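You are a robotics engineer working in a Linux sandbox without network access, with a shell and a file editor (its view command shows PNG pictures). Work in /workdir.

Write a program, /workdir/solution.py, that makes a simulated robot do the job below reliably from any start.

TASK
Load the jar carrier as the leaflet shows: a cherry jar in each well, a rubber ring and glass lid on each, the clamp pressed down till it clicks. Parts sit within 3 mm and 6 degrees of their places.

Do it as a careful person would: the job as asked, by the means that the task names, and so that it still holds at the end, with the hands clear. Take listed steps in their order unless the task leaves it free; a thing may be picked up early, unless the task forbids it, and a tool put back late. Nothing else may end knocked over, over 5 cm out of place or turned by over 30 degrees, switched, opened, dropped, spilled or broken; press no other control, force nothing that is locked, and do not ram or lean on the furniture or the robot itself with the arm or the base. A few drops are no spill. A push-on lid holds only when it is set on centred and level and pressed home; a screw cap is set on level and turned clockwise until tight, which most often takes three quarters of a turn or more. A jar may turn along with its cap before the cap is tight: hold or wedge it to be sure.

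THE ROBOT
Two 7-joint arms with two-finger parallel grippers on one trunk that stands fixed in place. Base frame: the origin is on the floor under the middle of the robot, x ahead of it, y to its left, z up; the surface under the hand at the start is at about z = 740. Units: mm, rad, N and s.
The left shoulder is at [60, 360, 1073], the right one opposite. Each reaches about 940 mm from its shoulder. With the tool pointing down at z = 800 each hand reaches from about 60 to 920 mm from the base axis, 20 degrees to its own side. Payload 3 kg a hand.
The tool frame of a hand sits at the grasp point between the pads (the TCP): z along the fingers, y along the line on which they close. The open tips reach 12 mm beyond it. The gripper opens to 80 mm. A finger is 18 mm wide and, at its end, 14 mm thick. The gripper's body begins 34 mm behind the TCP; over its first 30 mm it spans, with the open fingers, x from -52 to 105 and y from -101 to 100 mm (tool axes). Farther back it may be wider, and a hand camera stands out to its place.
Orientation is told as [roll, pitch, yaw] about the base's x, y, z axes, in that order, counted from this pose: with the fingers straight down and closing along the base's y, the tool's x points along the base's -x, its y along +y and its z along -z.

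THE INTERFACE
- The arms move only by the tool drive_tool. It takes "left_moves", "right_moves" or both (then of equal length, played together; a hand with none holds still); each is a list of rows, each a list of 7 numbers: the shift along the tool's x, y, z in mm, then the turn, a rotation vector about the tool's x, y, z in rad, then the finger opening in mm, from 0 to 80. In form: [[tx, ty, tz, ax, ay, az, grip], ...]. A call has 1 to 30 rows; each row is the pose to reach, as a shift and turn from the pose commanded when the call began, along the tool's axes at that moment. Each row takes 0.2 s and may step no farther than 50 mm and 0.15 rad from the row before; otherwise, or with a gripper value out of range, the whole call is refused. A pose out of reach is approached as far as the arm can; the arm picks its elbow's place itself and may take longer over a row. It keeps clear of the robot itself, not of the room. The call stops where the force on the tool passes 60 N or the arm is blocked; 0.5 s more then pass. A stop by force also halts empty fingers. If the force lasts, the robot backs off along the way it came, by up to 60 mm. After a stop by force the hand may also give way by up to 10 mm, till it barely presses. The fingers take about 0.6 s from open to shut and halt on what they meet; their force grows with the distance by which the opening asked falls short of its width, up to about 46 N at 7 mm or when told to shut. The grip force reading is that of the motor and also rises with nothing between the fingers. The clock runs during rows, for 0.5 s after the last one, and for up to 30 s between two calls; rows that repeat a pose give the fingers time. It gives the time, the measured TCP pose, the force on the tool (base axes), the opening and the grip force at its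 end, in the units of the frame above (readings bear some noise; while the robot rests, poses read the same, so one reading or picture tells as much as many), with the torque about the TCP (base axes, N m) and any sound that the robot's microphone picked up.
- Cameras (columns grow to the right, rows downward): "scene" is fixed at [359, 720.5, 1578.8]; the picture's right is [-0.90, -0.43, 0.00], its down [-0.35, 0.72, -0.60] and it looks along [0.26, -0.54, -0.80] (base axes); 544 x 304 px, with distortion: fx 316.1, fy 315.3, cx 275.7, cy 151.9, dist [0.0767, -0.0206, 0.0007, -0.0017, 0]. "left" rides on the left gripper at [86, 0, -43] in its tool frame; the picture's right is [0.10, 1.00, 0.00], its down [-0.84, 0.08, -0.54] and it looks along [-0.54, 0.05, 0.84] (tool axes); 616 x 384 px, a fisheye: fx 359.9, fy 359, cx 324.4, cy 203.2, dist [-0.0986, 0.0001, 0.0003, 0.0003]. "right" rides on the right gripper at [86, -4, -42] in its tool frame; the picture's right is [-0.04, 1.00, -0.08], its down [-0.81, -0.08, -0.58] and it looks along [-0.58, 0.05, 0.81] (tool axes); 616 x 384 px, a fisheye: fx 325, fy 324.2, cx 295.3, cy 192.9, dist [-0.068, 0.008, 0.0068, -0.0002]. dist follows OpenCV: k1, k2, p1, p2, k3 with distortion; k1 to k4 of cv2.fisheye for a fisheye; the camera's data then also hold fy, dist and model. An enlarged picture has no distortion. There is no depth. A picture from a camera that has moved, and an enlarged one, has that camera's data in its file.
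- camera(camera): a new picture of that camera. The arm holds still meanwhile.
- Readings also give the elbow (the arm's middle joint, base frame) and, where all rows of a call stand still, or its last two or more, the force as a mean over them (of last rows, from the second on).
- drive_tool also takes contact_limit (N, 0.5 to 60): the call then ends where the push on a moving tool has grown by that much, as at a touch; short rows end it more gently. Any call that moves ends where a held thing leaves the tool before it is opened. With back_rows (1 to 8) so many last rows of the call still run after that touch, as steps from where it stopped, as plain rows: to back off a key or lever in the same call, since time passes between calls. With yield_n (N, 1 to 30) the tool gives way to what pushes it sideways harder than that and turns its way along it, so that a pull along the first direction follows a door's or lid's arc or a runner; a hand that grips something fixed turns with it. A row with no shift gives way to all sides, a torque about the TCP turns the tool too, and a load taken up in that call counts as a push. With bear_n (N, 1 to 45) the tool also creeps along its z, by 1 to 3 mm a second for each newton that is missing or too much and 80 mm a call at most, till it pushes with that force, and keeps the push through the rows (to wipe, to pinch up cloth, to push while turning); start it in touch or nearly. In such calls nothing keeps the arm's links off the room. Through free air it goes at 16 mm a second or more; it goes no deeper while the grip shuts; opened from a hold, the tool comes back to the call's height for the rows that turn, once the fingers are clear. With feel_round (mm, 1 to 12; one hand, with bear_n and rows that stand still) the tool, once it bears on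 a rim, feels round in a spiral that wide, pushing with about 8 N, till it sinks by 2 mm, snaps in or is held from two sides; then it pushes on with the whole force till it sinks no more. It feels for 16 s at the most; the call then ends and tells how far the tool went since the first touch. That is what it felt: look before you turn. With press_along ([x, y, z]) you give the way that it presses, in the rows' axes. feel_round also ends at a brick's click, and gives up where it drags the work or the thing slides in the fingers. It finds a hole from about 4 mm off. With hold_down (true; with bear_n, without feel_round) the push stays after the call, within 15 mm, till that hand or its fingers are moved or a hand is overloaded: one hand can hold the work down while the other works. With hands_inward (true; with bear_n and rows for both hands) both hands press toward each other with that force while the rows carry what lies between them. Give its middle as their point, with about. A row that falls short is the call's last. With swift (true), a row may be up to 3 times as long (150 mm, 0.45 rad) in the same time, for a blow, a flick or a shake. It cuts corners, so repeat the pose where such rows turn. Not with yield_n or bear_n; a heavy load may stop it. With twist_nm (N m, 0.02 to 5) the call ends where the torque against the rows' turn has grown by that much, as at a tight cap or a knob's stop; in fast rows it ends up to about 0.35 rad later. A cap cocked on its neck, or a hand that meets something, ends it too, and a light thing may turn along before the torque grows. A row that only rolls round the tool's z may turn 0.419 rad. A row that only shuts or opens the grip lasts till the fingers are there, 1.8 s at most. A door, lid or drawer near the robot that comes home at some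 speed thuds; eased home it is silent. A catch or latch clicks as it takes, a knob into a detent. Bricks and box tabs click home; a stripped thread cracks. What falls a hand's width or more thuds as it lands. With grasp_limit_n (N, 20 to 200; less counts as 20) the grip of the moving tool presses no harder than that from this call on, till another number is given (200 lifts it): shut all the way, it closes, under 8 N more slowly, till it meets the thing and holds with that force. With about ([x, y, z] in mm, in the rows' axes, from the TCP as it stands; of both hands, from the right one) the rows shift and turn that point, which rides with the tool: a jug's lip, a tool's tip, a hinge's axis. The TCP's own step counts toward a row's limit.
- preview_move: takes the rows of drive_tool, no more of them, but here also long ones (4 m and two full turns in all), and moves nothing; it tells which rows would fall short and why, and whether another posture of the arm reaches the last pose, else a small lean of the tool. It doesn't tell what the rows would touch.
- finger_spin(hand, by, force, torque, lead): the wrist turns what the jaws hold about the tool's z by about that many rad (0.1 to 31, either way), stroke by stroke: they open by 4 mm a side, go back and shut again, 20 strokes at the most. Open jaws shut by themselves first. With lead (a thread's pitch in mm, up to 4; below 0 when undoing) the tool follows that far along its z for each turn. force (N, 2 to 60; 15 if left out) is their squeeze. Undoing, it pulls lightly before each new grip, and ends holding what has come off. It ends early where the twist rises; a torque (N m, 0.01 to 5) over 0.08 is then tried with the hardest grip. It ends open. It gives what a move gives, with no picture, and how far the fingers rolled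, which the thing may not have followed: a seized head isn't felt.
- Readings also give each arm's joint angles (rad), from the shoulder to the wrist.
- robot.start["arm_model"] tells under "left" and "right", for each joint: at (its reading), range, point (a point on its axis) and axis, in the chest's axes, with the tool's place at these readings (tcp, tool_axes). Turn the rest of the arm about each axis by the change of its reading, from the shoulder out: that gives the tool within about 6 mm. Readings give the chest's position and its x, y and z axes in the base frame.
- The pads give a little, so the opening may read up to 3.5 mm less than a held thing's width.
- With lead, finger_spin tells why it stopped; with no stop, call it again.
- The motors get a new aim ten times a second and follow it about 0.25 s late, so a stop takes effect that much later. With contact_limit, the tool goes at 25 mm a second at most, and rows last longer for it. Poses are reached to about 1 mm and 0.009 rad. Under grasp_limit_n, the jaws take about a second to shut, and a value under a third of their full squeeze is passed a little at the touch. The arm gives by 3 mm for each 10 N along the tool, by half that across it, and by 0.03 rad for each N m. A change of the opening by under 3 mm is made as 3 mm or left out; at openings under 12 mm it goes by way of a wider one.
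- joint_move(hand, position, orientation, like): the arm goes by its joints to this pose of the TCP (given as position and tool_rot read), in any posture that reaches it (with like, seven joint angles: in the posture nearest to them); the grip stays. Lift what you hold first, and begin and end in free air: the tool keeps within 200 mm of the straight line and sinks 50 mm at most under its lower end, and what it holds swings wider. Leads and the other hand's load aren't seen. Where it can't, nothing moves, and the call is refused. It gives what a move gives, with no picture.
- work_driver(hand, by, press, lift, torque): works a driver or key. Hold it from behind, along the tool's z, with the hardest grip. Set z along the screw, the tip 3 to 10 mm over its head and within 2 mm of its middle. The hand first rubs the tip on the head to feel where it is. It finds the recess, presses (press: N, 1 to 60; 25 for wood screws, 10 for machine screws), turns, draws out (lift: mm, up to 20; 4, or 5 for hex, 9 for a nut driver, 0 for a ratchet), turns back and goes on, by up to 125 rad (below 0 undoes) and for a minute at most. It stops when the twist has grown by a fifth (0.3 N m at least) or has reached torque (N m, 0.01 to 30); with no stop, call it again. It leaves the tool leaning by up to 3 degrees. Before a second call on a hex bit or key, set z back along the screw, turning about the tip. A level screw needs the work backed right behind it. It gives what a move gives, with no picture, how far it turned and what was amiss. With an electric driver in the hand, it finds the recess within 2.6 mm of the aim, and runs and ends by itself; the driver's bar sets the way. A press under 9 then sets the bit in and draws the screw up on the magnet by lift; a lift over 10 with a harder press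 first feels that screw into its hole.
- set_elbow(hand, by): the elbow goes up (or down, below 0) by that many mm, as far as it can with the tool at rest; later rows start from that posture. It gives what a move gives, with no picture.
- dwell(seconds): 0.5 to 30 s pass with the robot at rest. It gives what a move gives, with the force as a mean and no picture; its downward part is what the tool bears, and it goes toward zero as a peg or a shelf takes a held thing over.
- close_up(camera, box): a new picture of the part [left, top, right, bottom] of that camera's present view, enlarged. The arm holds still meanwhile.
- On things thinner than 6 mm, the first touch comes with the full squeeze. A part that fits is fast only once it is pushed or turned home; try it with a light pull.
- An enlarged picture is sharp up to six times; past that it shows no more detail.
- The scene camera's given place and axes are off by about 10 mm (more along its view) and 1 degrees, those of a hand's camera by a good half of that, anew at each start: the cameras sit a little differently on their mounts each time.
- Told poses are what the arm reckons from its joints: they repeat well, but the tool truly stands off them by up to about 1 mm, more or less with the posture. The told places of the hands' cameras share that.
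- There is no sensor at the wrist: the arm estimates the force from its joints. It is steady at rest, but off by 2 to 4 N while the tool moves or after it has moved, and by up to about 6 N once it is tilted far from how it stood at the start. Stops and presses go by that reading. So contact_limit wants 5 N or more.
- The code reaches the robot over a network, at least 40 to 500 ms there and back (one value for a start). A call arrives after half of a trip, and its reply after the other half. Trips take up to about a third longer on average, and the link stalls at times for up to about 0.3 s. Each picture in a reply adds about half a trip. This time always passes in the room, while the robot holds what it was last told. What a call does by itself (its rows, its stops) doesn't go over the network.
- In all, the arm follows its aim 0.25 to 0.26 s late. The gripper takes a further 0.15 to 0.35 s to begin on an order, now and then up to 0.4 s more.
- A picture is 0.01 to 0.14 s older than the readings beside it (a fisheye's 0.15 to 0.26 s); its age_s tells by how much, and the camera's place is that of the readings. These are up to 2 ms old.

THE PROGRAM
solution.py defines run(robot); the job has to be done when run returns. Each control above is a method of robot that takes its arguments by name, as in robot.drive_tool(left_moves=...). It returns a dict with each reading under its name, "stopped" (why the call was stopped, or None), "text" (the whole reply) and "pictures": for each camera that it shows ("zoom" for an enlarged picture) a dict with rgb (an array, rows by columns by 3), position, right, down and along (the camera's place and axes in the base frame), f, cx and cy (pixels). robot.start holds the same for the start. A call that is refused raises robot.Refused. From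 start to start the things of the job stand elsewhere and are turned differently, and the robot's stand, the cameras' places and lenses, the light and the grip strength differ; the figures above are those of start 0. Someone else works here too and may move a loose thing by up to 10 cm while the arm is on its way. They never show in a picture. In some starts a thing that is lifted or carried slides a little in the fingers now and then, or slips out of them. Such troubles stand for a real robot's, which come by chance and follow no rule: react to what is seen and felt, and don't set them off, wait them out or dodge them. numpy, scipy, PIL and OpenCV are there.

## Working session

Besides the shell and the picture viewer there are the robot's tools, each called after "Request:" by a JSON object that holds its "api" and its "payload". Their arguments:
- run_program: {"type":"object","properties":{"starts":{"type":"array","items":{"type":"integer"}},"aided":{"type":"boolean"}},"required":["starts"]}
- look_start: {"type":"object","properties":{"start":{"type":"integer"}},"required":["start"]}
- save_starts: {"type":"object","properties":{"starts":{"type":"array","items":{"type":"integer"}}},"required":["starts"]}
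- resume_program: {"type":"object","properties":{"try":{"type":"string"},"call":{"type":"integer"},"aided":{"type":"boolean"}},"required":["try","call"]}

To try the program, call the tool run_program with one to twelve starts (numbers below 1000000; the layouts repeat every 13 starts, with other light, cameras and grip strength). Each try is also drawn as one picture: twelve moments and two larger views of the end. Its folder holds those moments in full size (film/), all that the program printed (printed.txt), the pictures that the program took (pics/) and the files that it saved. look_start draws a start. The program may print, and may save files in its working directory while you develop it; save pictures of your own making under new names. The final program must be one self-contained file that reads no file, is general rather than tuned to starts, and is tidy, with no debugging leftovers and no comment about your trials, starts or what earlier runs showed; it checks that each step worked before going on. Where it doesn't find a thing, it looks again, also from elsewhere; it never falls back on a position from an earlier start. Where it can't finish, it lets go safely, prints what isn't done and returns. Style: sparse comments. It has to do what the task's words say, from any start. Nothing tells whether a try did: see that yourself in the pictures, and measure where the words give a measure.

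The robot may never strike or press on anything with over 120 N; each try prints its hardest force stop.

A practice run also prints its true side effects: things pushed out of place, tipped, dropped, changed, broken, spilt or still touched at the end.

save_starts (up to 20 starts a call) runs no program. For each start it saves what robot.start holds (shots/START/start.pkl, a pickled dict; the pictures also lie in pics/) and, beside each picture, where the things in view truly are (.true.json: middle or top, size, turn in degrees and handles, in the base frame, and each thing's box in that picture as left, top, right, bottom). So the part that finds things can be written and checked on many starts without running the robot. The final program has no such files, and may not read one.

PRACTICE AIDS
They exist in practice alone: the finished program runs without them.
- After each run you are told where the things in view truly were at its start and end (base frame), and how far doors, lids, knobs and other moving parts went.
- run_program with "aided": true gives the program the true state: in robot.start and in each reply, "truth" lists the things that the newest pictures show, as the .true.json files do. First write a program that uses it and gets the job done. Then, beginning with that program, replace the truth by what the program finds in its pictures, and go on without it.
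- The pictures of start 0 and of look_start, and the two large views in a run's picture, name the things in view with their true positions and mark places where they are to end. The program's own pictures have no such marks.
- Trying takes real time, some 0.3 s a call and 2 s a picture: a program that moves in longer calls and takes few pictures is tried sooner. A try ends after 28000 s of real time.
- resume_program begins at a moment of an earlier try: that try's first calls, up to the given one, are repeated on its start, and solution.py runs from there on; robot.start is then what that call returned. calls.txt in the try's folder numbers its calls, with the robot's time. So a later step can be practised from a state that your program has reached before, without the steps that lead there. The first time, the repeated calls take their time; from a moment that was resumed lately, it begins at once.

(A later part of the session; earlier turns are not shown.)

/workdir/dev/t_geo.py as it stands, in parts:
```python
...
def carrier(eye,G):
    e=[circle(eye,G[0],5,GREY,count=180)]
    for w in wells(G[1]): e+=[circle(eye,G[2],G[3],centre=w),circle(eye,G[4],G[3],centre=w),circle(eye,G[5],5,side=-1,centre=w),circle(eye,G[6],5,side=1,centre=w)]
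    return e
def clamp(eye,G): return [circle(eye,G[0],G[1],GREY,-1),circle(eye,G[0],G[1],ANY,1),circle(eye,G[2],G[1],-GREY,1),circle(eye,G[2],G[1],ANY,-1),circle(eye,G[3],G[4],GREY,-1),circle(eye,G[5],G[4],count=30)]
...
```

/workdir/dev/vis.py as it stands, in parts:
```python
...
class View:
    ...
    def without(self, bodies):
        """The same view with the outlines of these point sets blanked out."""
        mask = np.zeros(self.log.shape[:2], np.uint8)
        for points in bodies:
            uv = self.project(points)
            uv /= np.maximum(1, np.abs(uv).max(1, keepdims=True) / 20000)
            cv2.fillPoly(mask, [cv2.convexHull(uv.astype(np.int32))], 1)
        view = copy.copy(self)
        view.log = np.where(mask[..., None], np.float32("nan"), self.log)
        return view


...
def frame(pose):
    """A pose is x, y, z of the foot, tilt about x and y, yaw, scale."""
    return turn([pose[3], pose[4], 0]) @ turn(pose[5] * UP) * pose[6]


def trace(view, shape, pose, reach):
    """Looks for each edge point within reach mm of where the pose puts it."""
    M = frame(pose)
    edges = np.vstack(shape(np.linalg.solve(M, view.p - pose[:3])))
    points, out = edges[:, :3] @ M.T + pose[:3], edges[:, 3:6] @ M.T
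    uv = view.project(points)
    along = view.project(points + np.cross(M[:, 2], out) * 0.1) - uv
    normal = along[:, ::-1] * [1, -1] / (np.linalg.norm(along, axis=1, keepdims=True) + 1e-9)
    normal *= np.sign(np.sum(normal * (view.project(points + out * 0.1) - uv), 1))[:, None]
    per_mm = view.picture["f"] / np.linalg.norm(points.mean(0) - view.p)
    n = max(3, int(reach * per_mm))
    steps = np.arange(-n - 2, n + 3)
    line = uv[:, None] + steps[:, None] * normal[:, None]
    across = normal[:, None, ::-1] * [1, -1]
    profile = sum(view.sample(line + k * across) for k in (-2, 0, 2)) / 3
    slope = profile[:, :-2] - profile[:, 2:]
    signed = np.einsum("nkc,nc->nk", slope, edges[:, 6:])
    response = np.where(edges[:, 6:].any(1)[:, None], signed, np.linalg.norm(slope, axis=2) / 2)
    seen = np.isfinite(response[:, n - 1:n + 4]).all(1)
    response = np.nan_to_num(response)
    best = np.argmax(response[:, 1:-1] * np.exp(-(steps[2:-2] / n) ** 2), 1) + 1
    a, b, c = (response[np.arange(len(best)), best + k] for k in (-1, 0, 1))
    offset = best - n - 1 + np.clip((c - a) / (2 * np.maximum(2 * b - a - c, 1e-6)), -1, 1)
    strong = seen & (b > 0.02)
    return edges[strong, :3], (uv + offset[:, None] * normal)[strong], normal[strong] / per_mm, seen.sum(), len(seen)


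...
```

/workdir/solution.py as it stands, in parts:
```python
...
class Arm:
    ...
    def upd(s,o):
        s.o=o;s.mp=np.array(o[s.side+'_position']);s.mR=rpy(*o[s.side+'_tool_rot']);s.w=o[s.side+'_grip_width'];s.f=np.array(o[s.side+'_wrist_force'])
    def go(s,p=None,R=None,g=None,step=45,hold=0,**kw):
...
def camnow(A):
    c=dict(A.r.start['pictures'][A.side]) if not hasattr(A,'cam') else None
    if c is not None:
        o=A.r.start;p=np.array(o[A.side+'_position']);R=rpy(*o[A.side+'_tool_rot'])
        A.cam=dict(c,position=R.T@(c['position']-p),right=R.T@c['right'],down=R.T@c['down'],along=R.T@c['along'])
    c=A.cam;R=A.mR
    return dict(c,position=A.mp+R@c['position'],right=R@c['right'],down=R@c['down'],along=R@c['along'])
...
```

View /workdir/pics/show.png

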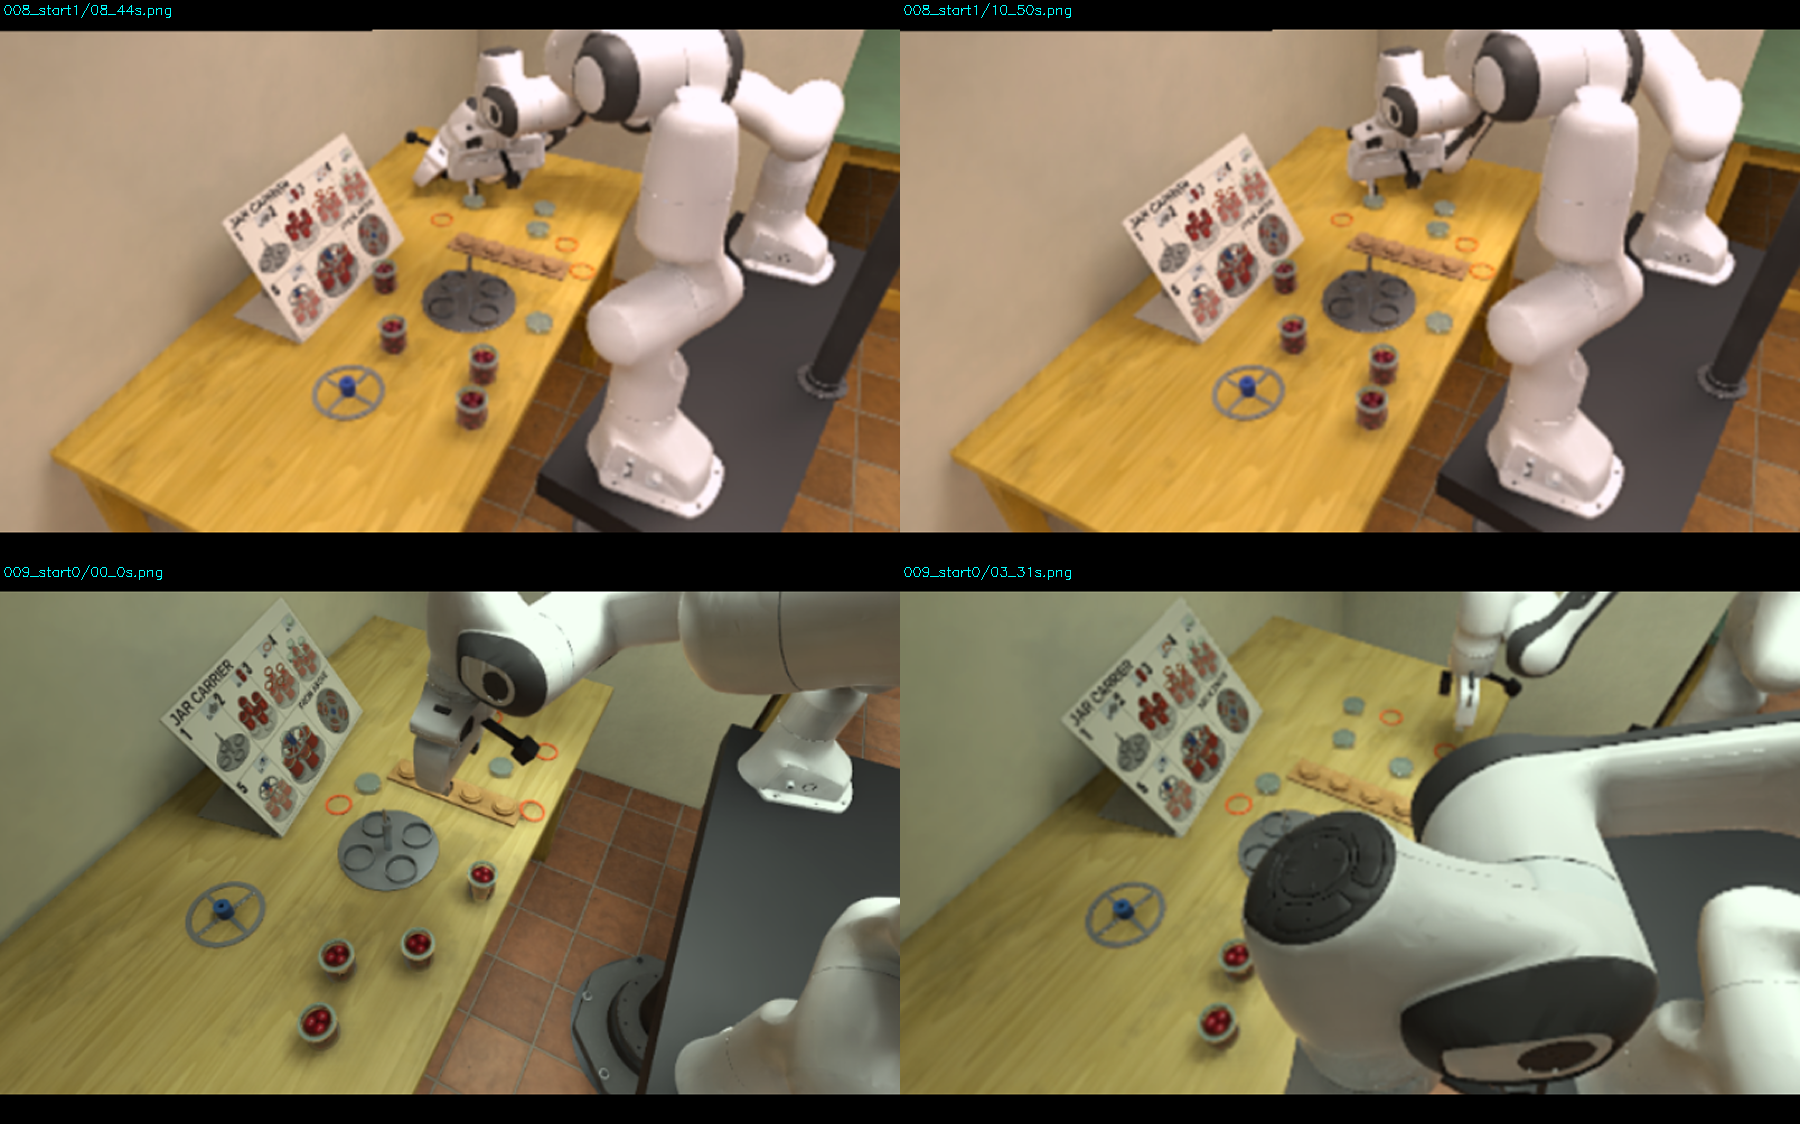

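```bash
cd /workdir/dev && cat > main.py <<'E'
"""Loads the jar carrier: a jar in each well, a ring and a lid on each jar, then the clamp."""
import copy
import itertools
import warnings
from collections import namedtuple

import cv2
import numpy as np
from scipy.optimize import least_squares
from scipy.spatial import Delaunay
from scipy.spatial.transform import Rotation

# Geometry

UP = np.array([0.0, 0.0, 1.0])
FLAT = np.array([1.0, 1.0, 0.0])
QUARTER = np.pi / 2


def turn(vector):
    return Rotation.from_rotvec(vector).as_matrix()


def unit(angle):
    return np.stack([np.cos(angle), np.sin(angle), np.zeros_like(angle)], -1)


def wrap(angle, period=2 * np.pi):
    return (angle + period / 2) % period - period / 2


def gap(a, b):
    return np.linalg.norm((a - b) * FLAT, axis=-1)


def tool_axes(roll=0.0, pitch=0.0, yaw=0.0):
    return Rotation.from_euler("xyz", [roll, pitch, yaw]).as_matrix() * [-1, 1, -1]


class Pose:
    def __init__(self, p, R=np.eye(3)):
        self.p, self.R = np.array(p, float), R

    def __call__(self, points):
        return points @ self.R.T + self.p

    def __matmul__(self, other):
        return Pose(self(other.p), self.R @ other.R)

    def inverse(self):
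        return Pose(-self.p @ self.R, self.R.T)

    def shifted(self, shift):
        return Pose(self.p + shift, self.R)

    def raised(self, height):
        return self.shifted(height * UP)

    def spun(self, angle):
        return Pose(self.p, self.R @ turn(angle * UP))

    def nudged(self, change):
        return Pose(self.p + change[:3], turn(change[3:]) @ self.R)

    def rotvec(self):
        return Rotation.from_matrix(self.R).as_rotvec()

    def tilt(self):
        return np.arccos(min(1.0, abs(self.R[2, 2])))

    def yaw(self):
        return np.arctan2(self.R[1, 0], self.R[0, 0])

    def near(self, other, distance, angle):
        step = self.inverse() @ other
        return np.linalg.norm(step.p) < distance and np.linalg.norm(step.rotvec()) < angle


# The parts, in mm from the middle of their foot, for a carrier 200 mm across

RED = np.array([1.0, -0.7, -0.3], np.float32)
GREY = np.array([-1.0, 0.3, 0.7], np.float32)
ANY = np.zeros(3)
WELLS = 61.8 * unit((np.arange(4) + 0.5) * QUARTER)
RING_WALL = 25.3


def circle(eye, r, z, colour=ANY, side=0, centre=0.0, count=90):
    """Edge points as place, outward normal and colour inside; side 1 keeps the half facing the eye."""
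    out = unit(np.arange(count) * 2 * np.pi / count)
    points = r * out + z * UP + centre
    facing = np.sum((eye - points) * out, 1)
    return np.c_[points, out, np.tile(colour, (count, 1))][side * facing >= 0]


def jar_edges(eye):
    return [circle(eye, 28, 62), circle(eye, 28, 55, side=1), circle(eye, 22.3, 62, side=1)]


def ring_edges(eye):
    return [circle(eye, 28, 0, RED, 1), circle(eye, 28, 2.7, RED, -1),
            circle(eye, 22.6, 2.7, -RED, 1), circle(eye, 22.6, 0, -RED, -1)]


def lid_edges(eye):
    return [circle(eye, 27.8, 13.9, count=140), circle(eye, 28, 0, side=1)]


def clamp_edges(eye):
    edges = [circle(eye, 66.9, 3, count=120), circle(eye, 56.7, 3, count=120), circle(eye, 13.75, 28, count=60)]
    for spoke in unit(np.arange(4) * QUARTER):
        for out in (np.cross(UP, spoke), np.cross(spoke, UP)):
            edges += [np.r_[r * spoke + 3.75 * out + 3 * UP, out, ANY] for r in range(22, 55, 2)]
    return edges


def carrier_edges(eye):
    edges = [circle(eye, 99.1, 5, GREY, count=300)]
    for well in WELLS:
        edges += [circle(eye, 28.6, 18, centre=well, count=60), circle(eye, 26.9, 5, ANY, -1, well, 40),
                  circle(eye, 30.5, 5, ANY, 1, well, 40)]
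    return edges


def hoops(r, *heights):
    return np.vstack([r * unit(np.arange(0, 2 * np.pi, min(8 / r, 1))) + z * UP for z in heights])


# Colour at that height on the inside radii and not on the outside ones, with the least telling contrast.
Look = namedtuple("Look", "height colour inside outside contrast")


class Kind:
    """seat: height of its foot when loaded; entry: where it starts to engage; tips, width: the grip."""

    def __init__(self, name, edges, body, look, seat=0.0, entry=0.0, tips=0.0, width=0.0, fourfold=False):
        self.name, self.edges, self.body, self.look = name, edges, np.vstack(body), look
        self.seat, self.entry, self.tips, self.width, self.fourfold = seat, entry, tips, width, fourfold
        self.radius, _, self.height = self.body.max(0)


JAR = Kind("jar", jar_edges, [hoops(28, 0, 20, 40, 62), hoops(21, 71.5)],
           Look(62, RED, [0], [25.5], 0.25), seat=5, entry=18, tips=46, width=55)
RING = Kind("ring", ring_edges, [hoops(28, 0, 3)],
            Look(2, RED, [25.5], [16, 35], 0.04), seat=67, entry=76.5, tips=1, width=5.5)
LID = Kind("lid", lid_edges, [hoops(28, 0, 14), hoops(14, 14)],
           Look(14, GREY, [8, 20], [38], 0.06), seat=70, entry=76.5, tips=4, width=55)
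CLAMP = Kind("clamp", clamp_edges, [hoops(67, 0, 3), hoops(14, 28)],
             Look(22, GREY, [4], [27], 0.25), seat=84, entry=122.5, tips=4, width=28, fourfold=True)
CARRIER = Kind("carrier", carrier_edges,
               [hoops(100, 5), hoops(8, *range(14, 85, 10)), hoops(4, 93, 103, 113, 123)]
               + [hoops(31, 18) + well for well in WELLS], Look(5, GREY, [35, 88], [114], 0.08), fourfold=True)
LEAFLET = np.array([(x, y, 290 - 2.76 * abs(x - 105)) for x in range(0, 211, 5) for y in range(-240, 241, 16)
                    if x <= 105 or abs(y) == 240])


# Vision

CELL = 2.5
Fit = namedtuple("Fit", "pose scale quality")


def camera_pose(picture):
    axes = np.array([picture["right"], picture["down"], picture["along"]]).T
    return Pose(picture["position"], Rotation.from_matrix(axes).as_matrix())


def project(lens, camera, points):
    x, y, z = np.moveaxis((points - camera.p) @ camera.R, -1, 0)
    if lens.get("model") == "fisheye":
        r = np.hypot(x, y) + 1e-9
        angle = np.arctan2(r, z)
        bent = angle * (1 + sum(k * angle ** (2 * i + 2) for i, k in enumerate(lens["dist"])))
        k = np.where(angle < 1.0, bent, 9.0) / r
    else:
        k = 1 / np.maximum(z, 1e-3)
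    return np.stack([lens["cx"] + lens["f"] * k * x, lens["cy"] + lens.get("fy", lens["f"]) * k * y], -1)


class View:
    def __init__(self, arm, picture):
        self.arm, self.picture = arm, picture
        self.tool = camera_pose(picture) @ arm.told_mount.inverse()
        self.log = np.log(cv2.GaussianBlur(np.asarray(picture["rgb"], np.float32), (0, 0), 1.0) + 12)

    def camera(self):
        return self.tool @ self.arm.mount

    def project(self, points):
        return project(self.picture, self.camera(), points)

    def sample(self, uv):
        uv = np.clip(uv, -9, 9999).astype(np.float32)
        return cv2.remap(self.log, uv[..., 0], uv[..., 1], cv2.INTER_LINEAR, borderValue=(np.nan,) * 3)

    def colours(self, points):
        return self.sample(self.project(points))

    def without(self, bodies):
        """The same view with the outlines of these point sets blanked out."""
        mask = np.zeros(self.log.shape[:2], np.uint8)
        for points in bodies:
            uv = self.project(points)
            uv /= np.maximum(1, np.abs(uv).max(1, keepdims=True) / 20000)
            cv2.fillPoly(mask, [cv2.convexHull(uv.astype(np.int32))], 1)
        view = copy.copy(self)
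        view.log = np.where(mask[..., None], np.float32("nan"), self.log)
        return view


def trace(view, shape, pose, scale, reach):
    """Looks for each edge point within reach mm of where the pose puts it."""
    eye = view.camera().p
    edges = np.vstack(shape(pose.inverse()(eye) / scale))
    points, out = pose(edges[:, :3] * scale), edges[:, 3:6] @ pose.R.T
    uv = view.project(points)
    along = view.project(points + np.cross(pose.R[:, 2], out) * 0.1) - uv
    normal = along[:, ::-1] * [1, -1] / (np.linalg.norm(along, axis=1, keepdims=True) + 1e-9)
    normal *= np.sign(np.sum(normal * (view.project(points + out * 0.1) - uv), 1))[:, None]
    per_mm = view.picture["f"] / np.linalg.norm(points.mean(0) - eye)
    n = max(3, int(reach * per_mm))
    steps = np.arange(-n - 2, n + 3)
    line = uv[:, None] + steps[:, None] * normal[:, None]
    across = normal[:, None, ::-1] * [1, -1]
    profile = sum(view.sample(line + k * across) for k in (-2, 0, 2)) / 3
    slope = profile[:, :-2] - profile[:, 2:]
    signed = np.einsum("nkc,nc->nk", slope, edges[:, 6:])
    response = np.where(edges[:, 6:].any(1)[:, None], signed, np.linalg.norm(slope, axis=2) / 2)
    seen = np.isfinite(response[:, n - 1:n + 4]).all(1)
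    response = np.nan_to_num(response)
    best = np.argmax(response[:, 1:-1] * np.exp(-(steps[2:-2] / n) ** 2), 1) + 1
    a, b, c = (response[np.arange(len(best)), best + k] for k in (-1, 0, 1))
    offset = best - n - 1 + np.clip((c - a) / (2 * np.maximum(2 * b - a - c, 1e-6)), -1, 1)
    strong = seen & (b > 0.02)
    expected = max(seen.sum(), min(len(seen) / 4, 80))
    return edges[strong, :3], (uv + offset[:, None] * normal)[strong], normal[strong] / per_mm, expected


def fit(views, shape, pose, scale, spread, reaches=(5, 2.5, 1.2), seeds=None):
    """Fits a shape to the edges in the views. spread tells how far x, y, z, the two tilts, the yaw,
    the scale and the six figures of the camera's mount may be off. The quality is the share of
    edge points that agree in the worst view."""
    spread = np.pad(np.array(spread, float), (0, 13 - len(spread)))
    free = np.diag(spread)[spread > 0]
    arm, mount = views[0].arm, views[0].arm.mount

    def state(values):
        change = values @ free
        arm.mount = mount.nudged(change[7:])
        return pose.nudged(change[:6]), scale + change[6]

    def errors(values):
        at, size = state(values)
        return [np.sum((view.project(at(model * size)) - uv) * normal, 1)
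                for view, (model, uv, normal, _) in zip(views, traces)]

    values = np.zeros(len(free))
    for step, reach in enumerate(reaches):
        if seeds and step == 0:
            traces = [trace(view, shape, seed, scale, 1.2) for view, seed in zip(views, seeds)]
        else:
            traces = [trace(view, shape, *state(values), reach) for view in views]
        values = least_squares(lambda v: np.concatenate(errors(v) + [0.3 * v]), values, loss="cauchy",
                               f_scale=reach / 6, max_nfev=25).x
    quality = min(np.sum(np.abs(error) < 0.45) / found[3] for error, found in zip(errors(values), traces))
    return Fit(*state(values), quality)


def grid(centre, half_x, half_y):
    x, y = np.mgrid[-half_x:half_x:CELL, -half_y:half_y:CELL]
    return np.stack([x, y, 0 * x], -1) + centre


def likeness(view, kind, ground, scale):
    """How much each cell looks like the middle of a part, going by the colours all round it."""
    look = kind.look
    top = view.colours(ground + look.height * scale * UP) @ look.colour
    full = cv2.GaussianBlur(top, (9, 9), 4) if kind is JAR else cv2.dilate(top, None) if kind is RING else top
    bare = cv2.erode(top, None) if kind is JAR else top
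    pad, (rows, cols) = 60, top.shape
    full, bare = (np.pad(image + 0 * top, pad, constant_values=np.nan) for image in (full, bare))

    def at(image, offset):
        i, j = pad + np.round(offset[:2] * scale / CELL).astype(int)
        return image[i:i + rows, j:j + cols]

    contrast = [np.min([at(full, r * u) for r in look.inside], 0) - np.max([at(bare, r * u) for r in look.outside], 0)
                for u in unit(np.arange(16) * np.pi / 8)]
    return np.where(np.isnan(contrast).sum(0) > 2, np.nan, np.maximum(np.sort(contrast, 0)[3], 0))


def sightings(views, kind, ground, scale):
    """Likely places of a kind of part, best first, as the views agree on them."""
    maps = np.array([likeness(view, kind, ground, scale) for view in views])
    slack = cv2.getStructuringElement(cv2.MORPH_ELLIPSE, (9, 9) if len(views) > 1 else (1, 1))
    total = sum(cv2.GaussianBlur(cv2.dilate(np.nan_to_num(m), slack), (0, 0), 2.5) for m in maps)
    score = total / (cv2.GaussianBlur(np.isfinite(maps).sum(0).astype(np.float32), (0, 0), 8) + 0.5)
    while score.max() > (kind.look.contrast if len(views) > 1 else 0):
        place = ground[np.unravel_index(score.argmax(), score.shape)]
        yield place
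        score[gap(ground, place) < 45] = 0


def measure(view, kind, guess, scale, spread):
    """The best fit of a part that lies within some 30 mm of the guess."""
    places = [guess.p, *itertools.islice(sightings([view], kind, grid(guess.p, *[kind.radius + 55] * 2), scale), 1)]
    spins = np.arange(-3, 3) * QUARTER / 6 if kind.fourfold else [0.0]
    fits = [fit([view], kind.edges, Pose(place, guess.R).spun(spin), scale, spread, reaches)
            for place in places for spin in spins for reaches in ((10, 5, 2.5, 1.2), (4, 2, 1.2))]
    return max(fits, key=lambda found: found.quality)


def roughness(views, ground):
    """From 0 for bare table to 1 for cells in which most views show an edge."""
    maps = []
    for view in views:
        top = cv2.GaussianBlur(view.colours(ground + 6 * UP) @ np.float32([[1, 3], [0, -3], [0, 0]]), (5, 5), 1.0)
        slope = np.linalg.norm(np.dstack(np.gradient(top, axis=(0, 1))), axis=2)
        maps.append(cv2.dilate(np.nan_to_num(slope), None) + 0 * slope)
    return np.clip((np.nan_to_num(np.nanmedian(maps, 0), nan=1) - 0.025) / 0.025, 0, 1)


def find_leaflet(views, ground, carrier):
    """The middle of the leaflet's front edge: a pale strip with table before and beside it."""
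    wood = np.abs(gap(ground, carrier) - 150) < 30
    maps = [view.colours(ground) @ GREY for view in views]
    pale = np.nanmin([m - np.nanmedian(m[wood]) for m in maps if np.isfinite(m[wood]).mean() > 0.2], 0)
    pale = np.nan_to_num(np.clip(pale / 0.25, 0, 1), nan=0.5)
    patch, found = grid(0, 290, 290), []
    for heading in np.arange(-0.7, 0.7, 0.025):
        back, side = patch @ unit(heading), np.abs(patch @ unit(heading + QUARTER))
        zones = [(0 < back) & (back < 25) & (side < 190), (-25 < back) & (back < 0) & (side < 190),
                 (0 < back) & (back < 50) & (side > 235) & (side < 270)]
        kernel = sum(weight * zone / zone.sum() for weight, zone in zip((1.5, -1, -0.5), zones))
        score = cv2.filter2D(pale, -1, kernel, borderType=cv2.BORDER_REPLICATE)
        score[(ground - carrier) @ unit(heading) < 60] = -np.inf
        found.append((score.max(), Pose(ground[np.unravel_index(score.argmax(), score.shape)]).spun(heading)))
    return max(found, key=lambda entry: entry[0])[1]


# Arms

class Setback(Exception):
    """A step did not work; the job looks again and retries."""


# A held part: the tool's pose in the part's frame.
Hold = namedtuple("Hold", "kind grip scale")
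TIP = 12.0
HAND = [((-24, -102, -64), (24, 102, -34)), ((-33, -104, -105), (33, 104, -64)), ((-54, -18, -110), (0, 18, -42)),
        ((0, -20, -105), (107, 20, -28)), ((-60, -60, -290), (60, 60, -105))]


def finger_boxes(opening):
    return [np.sort([(-9, sign * opening / 2, back), (9, sign * (opening / 2 + thickness), front)], 0)
            for sign in (-1, 1) for thickness, back, front in ((15, -10, TIP), (22, -22, -10), (30, -34, -22))]


def corners(box):
    return np.array(list(itertools.product(*np.transpose(box))), float)


HAND_CORNERS = np.vstack([corners(box) for box in HAND])


class Arm:
    def __init__(self, robot, side, rest, lookouts):
        start = robot.start
        self.robot, self.side, self.sign = robot, side, 1 if side == "left" else -1
        self.shoulder = start["chest position"] + np.array(start["arm_model"][side]["point"][1]) @ start["chest axes"]
        self.rest, self.lookouts = Pose(rest, tool_axes()), lookouts
        self.read(start)
        self.aim, self.opening, self.hold = self.pose, 80.0, None
        self.lens = start["pictures"][side]
        self.told_mount = self.mount = self.pose.inverse() @ camera_pose(self.lens)

    def read(self, reply):
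        self.reply = reply
        self.pose = Pose(reply[self.side + "_position"], tool_axes(*reply[self.side + "_tool_rot"]))
        self.width = reply[self.side + "_grip_width"]

    def angles(self, pose):
        """Roll, pitch and yaw, the yaw unwrapped about the middle of the wrist's range, and that middle."""
        roll, pitch, yaw = Rotation.from_matrix(pose.R * [-1, 1, -1]).as_euler("xyz")
        x, y, _ = pose.p - self.shoulder
        easy = np.arctan2(y, x) - self.sign * np.pi / 4
        return np.array([roll, pitch, easy + wrap(yaw - easy)]), easy

    def wrist(self, tool):
        z = tool.R[:, 2]
        inward = np.cross(z, np.cross(self.shoulder - tool.p, z))
        return tool.p - 207 * z + 88 * inward / np.linalg.norm(inward)

    def strain(self, tool):
        """A cost that grows toward the limits of the arm and is infinite beyond them."""
        stretch = np.linalg.norm(self.wrist(tool) - self.shoulder)
        if stretch > 718 or gap(tool.p, self.shoulder) < 270:
            return np.inf
        angles, easy = self.angles(tool)
        twist = abs(angles[2] - easy)
        return np.inf if twist > 2.65 else max(0, stretch - 700) / 2 + max(0, twist - 2) * 10

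    def load(self):
        """The held part's points in the tool's frame."""
        return self.hold.grip.inverse()(self.hold.kind.body * self.hold.scale)

    def room(self, tool, points, boxes):
        """The distance of the points from each of these boxes of the tool, and from the forearm."""
        low, high = np.transpose(boxes, (1, 0, 2))[:, :, None]
        local = tool.inverse()(points[gap(points, tool.p) < 150 + 250 * tool.tilt()])
        hand = np.linalg.norm(np.maximum(np.maximum(low - local, local - high), 0), axis=2).min(1, initial=99)
        wrist = self.wrist(tool)
        back = (self.shoulder - wrist) / np.linalg.norm(self.shoulder - wrist)
        inner = np.cross(back, tool.R[:, 2])
        inner *= self.sign / np.linalg.norm(inner)
        balls = wrist + np.array([a * back + b * inner for a in (0, 50, 100, 150) for b in (0, 40, 78)])
        high_points = points[points[:, 2] > wrist[2] - 130]
        return np.append(hand, np.linalg.norm(high_points - balls[:, None], axis=2).min(initial=199) - 54)

    def route(self, start, goal, step):
        (a, _), (b, _) = self.angles(start), self.angles(goal)
        count = int(max(np.linalg.norm(goal.p - start.p) / step, np.abs(b - a).sum() / 0.14)) + 1
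        share = np.linspace(0, 1, count + 1)[:, None]
        points = start.p + share * (goal.p - start.p)
        radius = gap(points, self.shoulder)[:, None]
        points += (points - self.shoulder) * FLAT * np.maximum(min(340, *radius[[0, -1], 0]) / radius - 1, 0)
        return [Pose(p, tool_axes(*angles)) for p, angles in zip(points, a + share * (b - a))][1:]

    def drive(self, poses, **limits):
        """Runs through the poses and tells whether the last one was reached."""
        for first in range(0, len(poses), 30):
            batch = poses[first:first + 30]
            steps = [self.aim.inverse() @ pose for pose in batch]
            rows = [np.r_[step.p, step.rotvec(), self.opening].tolist() for step in steps]
            self.read(self.robot.drive_tool(**{self.side + "_moves": rows}, **limits))
            halted = self.reply["stopped"] or "out of reach" in self.reply["text"]
            self.aim = self.pose if halted else batch[-1]
            if self.hold and abs(self.width - self.hold.kind.width * self.hold.scale) > 3.8:
                name, self.hold = self.hold.kind.name, None
                raise Setback(f"the {name} is not in the fingers")
            if self.reply["stopped"] or halted and not self.pose.near(batch[-1], 3, 0.03):
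                return False
        return True

    def move(self, *goals):
        poses = []
        for start, goal in zip((self.aim,) + goals, goals):
            poses += self.route(start, goal, 30) + [goal]
        if not self.drive(poses) or not self.pose.near(goals[-1], 6, 0.05):
            self.aim = self.pose
            raise Setback(f"the {self.side} arm did not get there")

    def lower(self, goal, step, force=8):
        """Goes down till a touch, making up for the arm's sideways lag; gives the height left."""
        foot = self.hold.grip.inverse().p if self.hold else TIP * UP
        goal = goal.shifted((self.aim(foot) - self.pose(foot)) * FLAT)
        self.drive(self.route(self.aim, goal, step), contact_limit=force)
        return self.pose.p[2] - goal.p[2]

    def open(self, opening):
        self.opening, self.hold = float(min(opening, 80)), None
        self.drive([self.aim] * 2)

    def shut(self, hold):
        self.opening = 0.0
        self.drive([self.aim] * 4, grasp_limit_n=20 if hold.kind is RING else 200)
        self.hold = hold

    def look(self, centre=None, radius=0.0):
        """The whole picture, or an enlarged one round a point, with the fingers blanked out."""
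        if centre is None:
            picture = self.robot.camera(camera=self.side)["pictures"][self.side]
        else:
            camera, size = self.pose @ self.mount, np.array(np.shape(self.lens["rgb"])[1::-1])
            middle = np.clip(project(self.lens, camera, centre), 20, size - 20)
            half = self.lens["f"] * radius / np.linalg.norm(centre - camera.p)
            box = np.clip([middle - half, middle + half], 0, size).astype(int).ravel().tolist()
            picture = self.robot.close_up(camera=self.side, box=box)["pictures"]["zoom"]
        view = View(self, picture)
        return view.without(view.tool(corners(box + [[-2], [2]])) for box in finger_boxes(self.width))


# The job

class Part:
    def __init__(self, kind, pose):
        self.kind, self.pose = kind, pose


Way = namedtuple("Way", "cost arm grip spin")
LEANS = (0.0, 0.15, 0.25, 0.35, 0.5, 0.65, 0.8)


def cheapest(ways):
    return min(ways, key=lambda way: way.cost, default=Way(np.inf, None, None, 0.0))


class Job:
    def __init__(self, robot):
        self.arms = [Arm(robot, "right", (380, -440, 1100), (-30, -360)),
                     Arm(robot, "left", (340, 570, 1100), (280, 600))]
        self.table, self.scale = 740.0, 1.0
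        self.carrier = self.leaflet = self.ground = self.clutter = None
        self.loose, self.loaded, self.on_table, self.failed = [], [], [], []
        self.surveys = 0

    # What stands where

    def seat(self, kind, well):
        return self.carrier @ Pose(((0 if well is None else WELLS[well]) + kind.seat * UP) * self.scale)

    def body(self, kind, pose):
        return pose(kind.body * self.scale)

    def loaded_bodies(self, but=None):
        return [self.body(kind, self.seat(kind, well)) for kind, well in self.loaded if well != but]

    def obstacles(self, but=None):
        if self.carrier is None:
            return np.empty((0, 3))
        return np.vstack([self.body(CARRIER, self.carrier), self.leaflet(LEAFLET), *self.loaded_bodies()]
                         + [self.body(part.kind, part.pose) for part in self.loose if part is not but])

    def survey(self):
        """Pictures of the whole table, from other places each time."""
        ahead, yaw = ((0, 0.0), (70, 0.3), (30, -0.3))[self.surveys % 3]
        self.surveys += 1
        views = []
        for arm in self.arms:
            inner, outer = arm.lookouts
            for x, y, pitch in ((400, inner, 0.2), (560, inner, 0), (560, outer, 0), (420, outer, 0.15)):
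                self.travel(arm, Pose((x + ahead, y, 1120), tool_axes(0, pitch, yaw)))
                view = arm.look()
                views.append(view.without([view.tool(arm.load())] if arm.hold else []))
        return views

    def take_stock(self, views):
        ground = grid((660, 180, self.table), 480, 780)
        place = next(sightings(views, CARRIER, ground, self.scale), None)
        if place is None and not self.loaded:
            raise Setback("the carrier is not in sight")
        if place is not None and (self.carrier is None or not self.loaded or gap(place, self.carrier.p) > 15):
            self.carrier = Pose(place, self.carrier.R if self.carrier else np.eye(3))
        self.leaflet = find_leaflet(views, ground, self.carrier.p)
        clutter = roughness(views, ground)
        views = [view.without([self.leaflet(LEAFLET), *self.loaded_bodies()]) for view in views]
        self.loose = []
        for kind, count in ((JAR, 4), (CLAMP, 1), (RING, 4), (LID, 4)):
            places = (p for p in sightings(views, kind, ground, self.scale) if self.unclaimed(p))
            for place in itertools.islice(places, count - sum(done is kind for done, _ in self.loaded)):
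                self.loose.append(Part(kind, Pose(place)))
        for part in self.loose + [Part(CARRIER, self.carrier)]:
            clutter[gap(ground, part.pose.p) < part.kind.radius * self.scale + 12] = 0
            self.on_table.append(part.pose.p[:2])
        self.ground, self.clutter = ground, cv2.GaussianBlur(clutter, (0, 0), 3)

    def unclaimed(self, place):
        back, side, _ = self.leaflet.inverse()(place)
        return (back < -15 or abs(side) > 230) and all(gap(place, part.pose.p) > 40 for part in self.loose)

    # Planning

    def grips(self, kind, lean):
        height = kind.tips * self.scale + TIP * np.cos(lean) + 8 * np.sin(lean)
        return [Pose((0, side * RING_WALL * self.scale, height), tool_axes(pitch=lean))
                for side in ((-1, 1) if kind is RING else (0,))]

    def cost(self, arm, tool, opening, points):
        other = next(a for a in self.arms if a is not arm)
        strain = arm.strain(tool)
        if strain == np.inf or min(gap(tool.p, other.rest.p), gap(tool.p, other.shoulder)) < 330:
            return np.inf
        room = arm.room(tool, points, HAND + finger_boxes(opening))
        room = np.append(room, tool(HAND_CORNERS)[:, 2].min() - self.table)
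        if room.min() < 1:
            return np.inf
        cost = strain + np.sum(np.maximum(15 - room, 0) ** 2) / 15
        if tool.p[2] < self.table + 45:
            cells = (tool(np.outer([-1, 1], [0, opening / 2 + 14, 0])) - self.ground[0, 0]) / CELL
            rows, cols = np.clip(cells[:, :2], 0, np.array(self.clutter.shape) - 1).astype(int).T
            cost += 40 * self.clutter[rows, cols].sum()
        return cost + 40 * sum(who is arm and tool.near(pose, 30, 0.6) for who, pose in self.failed)

    def way(self, arm, place, grip, opening, points, square=False):
        """The best turn of a grip about the place of a part; square allows quarter turns only."""
        ways = []
        for spin in np.arange(0, 2 * np.pi, QUARTER if square else QUARTER / 6):
            tool = place.spun(spin) @ grip
            cost = self.cost(arm, tool, opening, points)
            if cost < np.inf:
                swing = abs(arm.angles(tool)[0][2] - arm.angles(arm.aim)[0][2])
                ways.append(Way(cost + 2 * np.sqrt(swing), arm, grip, spin))
        return cheapest(ways)

    def opening(self, kind, play):
        return kind.width * self.scale + play

    def seat_ways(self, kind, well):
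        """The arms and grips that can seat a part, with the tool as upright as may be."""
        seat, points = self.seat(kind, well), self.obstacles()
        for lean in LEANS:
            ways = [self.way(arm, seat, grip, self.opening(kind, 10), points, kind.fourfold)
                    for arm in self.arms for grip in self.grips(kind, lean)]
            if cheapest(ways).cost < np.inf:
                return [way for way in ways if way.cost < cheapest(ways).cost + 25]
        raise Setback(f"no hand can reach the seat of the {kind.name}")

    def direct_way(self, part, seat_ways):
        points = self.obstacles(part)
        picks = [self.way(way.arm, self.footing(part), way.grip, self.opening(part.kind, 16), points,
                          part.kind.fourfold) for way in seat_ways]
        return cheapest(pick._replace(cost=pick.cost + way.cost - cheapest(seat_ways).cost)
                        for pick, way in zip(picks, seat_ways))

    def relay_way(self, part):
        points, best = self.obstacles(part), cheapest([])
        for lean in LEANS:
            extra = 25 + 40 * lean
            if extra < best.cost:
                way = cheapest(self.way(arm, self.footing(part), grip, self.opening(part.kind, 16), points)
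                               for arm in self.arms for grip in self.grips(part.kind, lean))
                best = cheapest([best, way._replace(cost=way.cost + extra)])
        return best

    @staticmethod
    def footing(part):
        """A ring levels itself between the pads; other parts are gripped as they lean."""
        return Pose(part.pose.p) if part.kind is RING else part.pose

    def free_places(self, kind, near):
        """Bare spots of the table, best first."""
        radius = kind.radius * self.scale
        size = int((radius + 20) / CELL) * 2 + 1
        disc = cv2.getStructuringElement(cv2.MORPH_ELLIPSE, (size, size))
        clutter = cv2.filter2D(self.clutter, -1, disc / disc.sum())[::6, ::6].ravel()
        places = self.ground[::6, ::6].reshape(-1, 3)
        inside = Delaunay(self.on_table, qhull_options="QJ").find_simplex(places[:, :2]) >= 0
        places, clutter = places[inside], clutter[inside]
        points = self.obstacles()
        room = np.array([gap(points, place).min() - radius for place in places])
        score = 300 * clutter + np.maximum(40 - room, 0) + gap(places, near) / 30
        return [Pose(places[i]) for i in np.argsort(score) if room[i] > 8]

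    # Moving

    def travel(self, arm, goal):
        for other in self.arms:
            if other is not arm and not other.pose.near(other.rest, 10, 0.1):
                self.cross(other, other.rest)
        self.cross(arm, goal)

    def cross(self, arm, goal):
        """Up, over and down, at a level that clears everything on the way."""
        points, boxes = self.obstacles(), HAND + finger_boxes(arm.width)
        if arm.hold:
            boxes = boxes + [(arm.load().min(0), arm.load().max(0))]
        lowest = 40 + arm.hold.grip.p[2] if arm.hold else 110
        for level in self.table + np.arange(lowest, 340, 10):
            ends = [pose.raised(max(level - pose.p[2], 0)) for pose in (arm.aim, goal)]
            if all(arm.room(pose, points, boxes).min() > 12 for pose in arm.route(*ends, 20)):
                break
        arm.move(*(end for end, pose in zip(ends, (arm.aim, goal)) if end.p[2] > pose.p[2]), goal)

    # Getting the bearings

    def touch_table(self, arm):
        grip, points = Pose(TIP * UP, tool_axes()), self.obstacles()
        for place in self.free_places(LID, arm.shoulder + (480, -150 * arm.sign, 0)):
            way = self.way(arm, place, grip, 24, points)
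            if way.cost < 10:
                tool = place.spun(way.spin) @ grip
                arm.open(24)
                self.travel(arm, tool.raised(100))
                if arm.lower(tool.raised(22), 5) < 3 and arm.lower(tool.raised(-25), 1.6, 6) > 3:
                    height = arm.pose.p[2] - TIP
                    arm.move(tool.raised(100))
                    return height
                self.failed.append((arm, tool))
                break
        raise Setback("the table was not felt")

    def calibrate(self, arm):
        """Finds the camera's true mount from views all round one part; gives the parts' scale."""
        points, plans = self.obstacles(), []
        for part in self.loose:
            x, y, _ = part.pose.p - arm.shoulder
            top = Pose(part.pose.p * FLAT + (self.table + part.kind.look.height) * UP)
            tools = [top.spun(np.arctan2(y, x) + arm.sign * spin) @ Pose(offset, tool_axes()) for spin, offset in
                     ((0, (-60, 120, 260)), (0, (-60, -120, 260)), (1.4, (-10, 0, 120)), (0, (-10, 0, 120)),
                      (-1.4, (-30, 0, 120)), (-2.9, (-10, 0, 120)))]
            cost = sum(self.cost(arm, tool, 80, points) for tool in tools) + abs(np.hypot(x, y) - 550) / 20
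            plans.append((cost + {RING: 0, LID: 20, JAR: 30, CLAMP: 30}[part.kind], part, top, tools))
        cost, part, top, tools = min(plans, key=lambda plan: plan[0])
        if cost == np.inf:
            raise Setback("there is no part in reach to calibrate the camera on")
        self.failed.append((arm, tools[0]))
        kind, guess, views, seeds = part.kind, top.raised(-part.kind.look.height), [], []
        arm.open(80)
        for tool in tools:
            self.travel(arm, tool)
            views.append(arm.look(top.p, kind.radius + 35))
            seeds.append(measure(views[-1], kind, guess, self.scale, (20, 20, 15, 0, 0, kind.fourfold)).pose)
            guess = Pose(guess.p, seeds[0].R)
        spread = (20, 20, 0, 0.05, 0.05, kind.fourfold, 0.1, 6, 6, 12, 0.012, 0.012, 0.012)
        found = fit(views, kind.edges, guess, self.scale, spread, (60, 2.5, 1.2, 0.8), seeds)
        if found.quality < 0.4 or found.pose.tilt() > 0.05:
            arm.mount = arm.told_mount
            raise Setback("the views for calibrating the camera disagree")
        return found.scale

    def check_carrier(self):
        grip = Pose((-40, 0, 210), tool_axes())
        points = self.obstacles()
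        way = cheapest(self.way(arm, self.carrier, grip, 80, points) for arm in self.arms)
        if way.cost == np.inf:
            raise Setback("the carrier is out of reach")
        self.travel(way.arm, self.carrier.spun(way.spin) @ grip)
        view = way.arm.look(self.carrier.p, 130).without(self.loaded_bodies())
        found = measure(view, CARRIER, self.carrier, self.scale, (15, 15, 0, 0, 0, 0.3))
        if found.quality < 0.35:
            raise Setback("the carrier is not where it was")
        self.carrier = Pose(found.pose.p, self.carrier.R).spun(wrap(found.pose.yaw() - self.carrier.yaw(), QUARTER))

    def get_bearings(self):
        views = self.survey()
        self.take_stock(views)
        heights = [self.touch_table(arm) for arm in self.arms]
        self.table = np.mean([height for height in heights if height < min(heights) + 3])
        self.scale = np.mean([self.calibrate(arm) for arm in reversed(self.arms)])
        self.take_stock(views)
        self.check_carrier()

    # Handling one part

    def inspect(self, arm, part):
        kind = part.kind
        view = arm.look(part.pose.p + kind.look.height * UP, kind.radius + 28)
        guess = Pose(part.pose.p * FLAT + self.table * UP).spun(part.pose.yaw())
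        found = measure(view, kind, guess, self.scale, (10, 10, 0, 0, 0, 0.3 * kind.fourfold))
        propped = fit([view], kind.edges, found.pose, self.scale, (10, 10, 10, 0.2, 0.2, 0.1 * kind.fourfold))
        if propped.quality > found.quality + 0.15 and propped.pose.p[2] > self.table + 2.5:
            found = propped
        if found.quality < 0.45:
            raise Setback(f"the {kind.name} is not where it was")
        part.pose = found.pose

    def pick(self, part, seat_ways):
        """Picks the part up; gives the arm, and whether that hold can seat it."""
        kind, seen_by = part.kind, None
        for _ in range(4):
            direct = self.direct_way(part, seat_ways)
            way = direct if direct.cost < 25 else cheapest([direct, self.relay_way(part)])
            if way.cost == np.inf:
                raise Setback(f"no hand can get at the {kind.name}")
            arm, tool = way.arm, self.footing(part).spun(way.spin) @ way.grip
            hover = tool.raised(100 if kind is CLAMP else 70)
            if arm is seen_by and arm.pose.near(hover, 20, 0.3):
                break
            self.failed.append((arm, tool))
            arm.open(self.opening(kind, 16))
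            self.travel(arm, hover)
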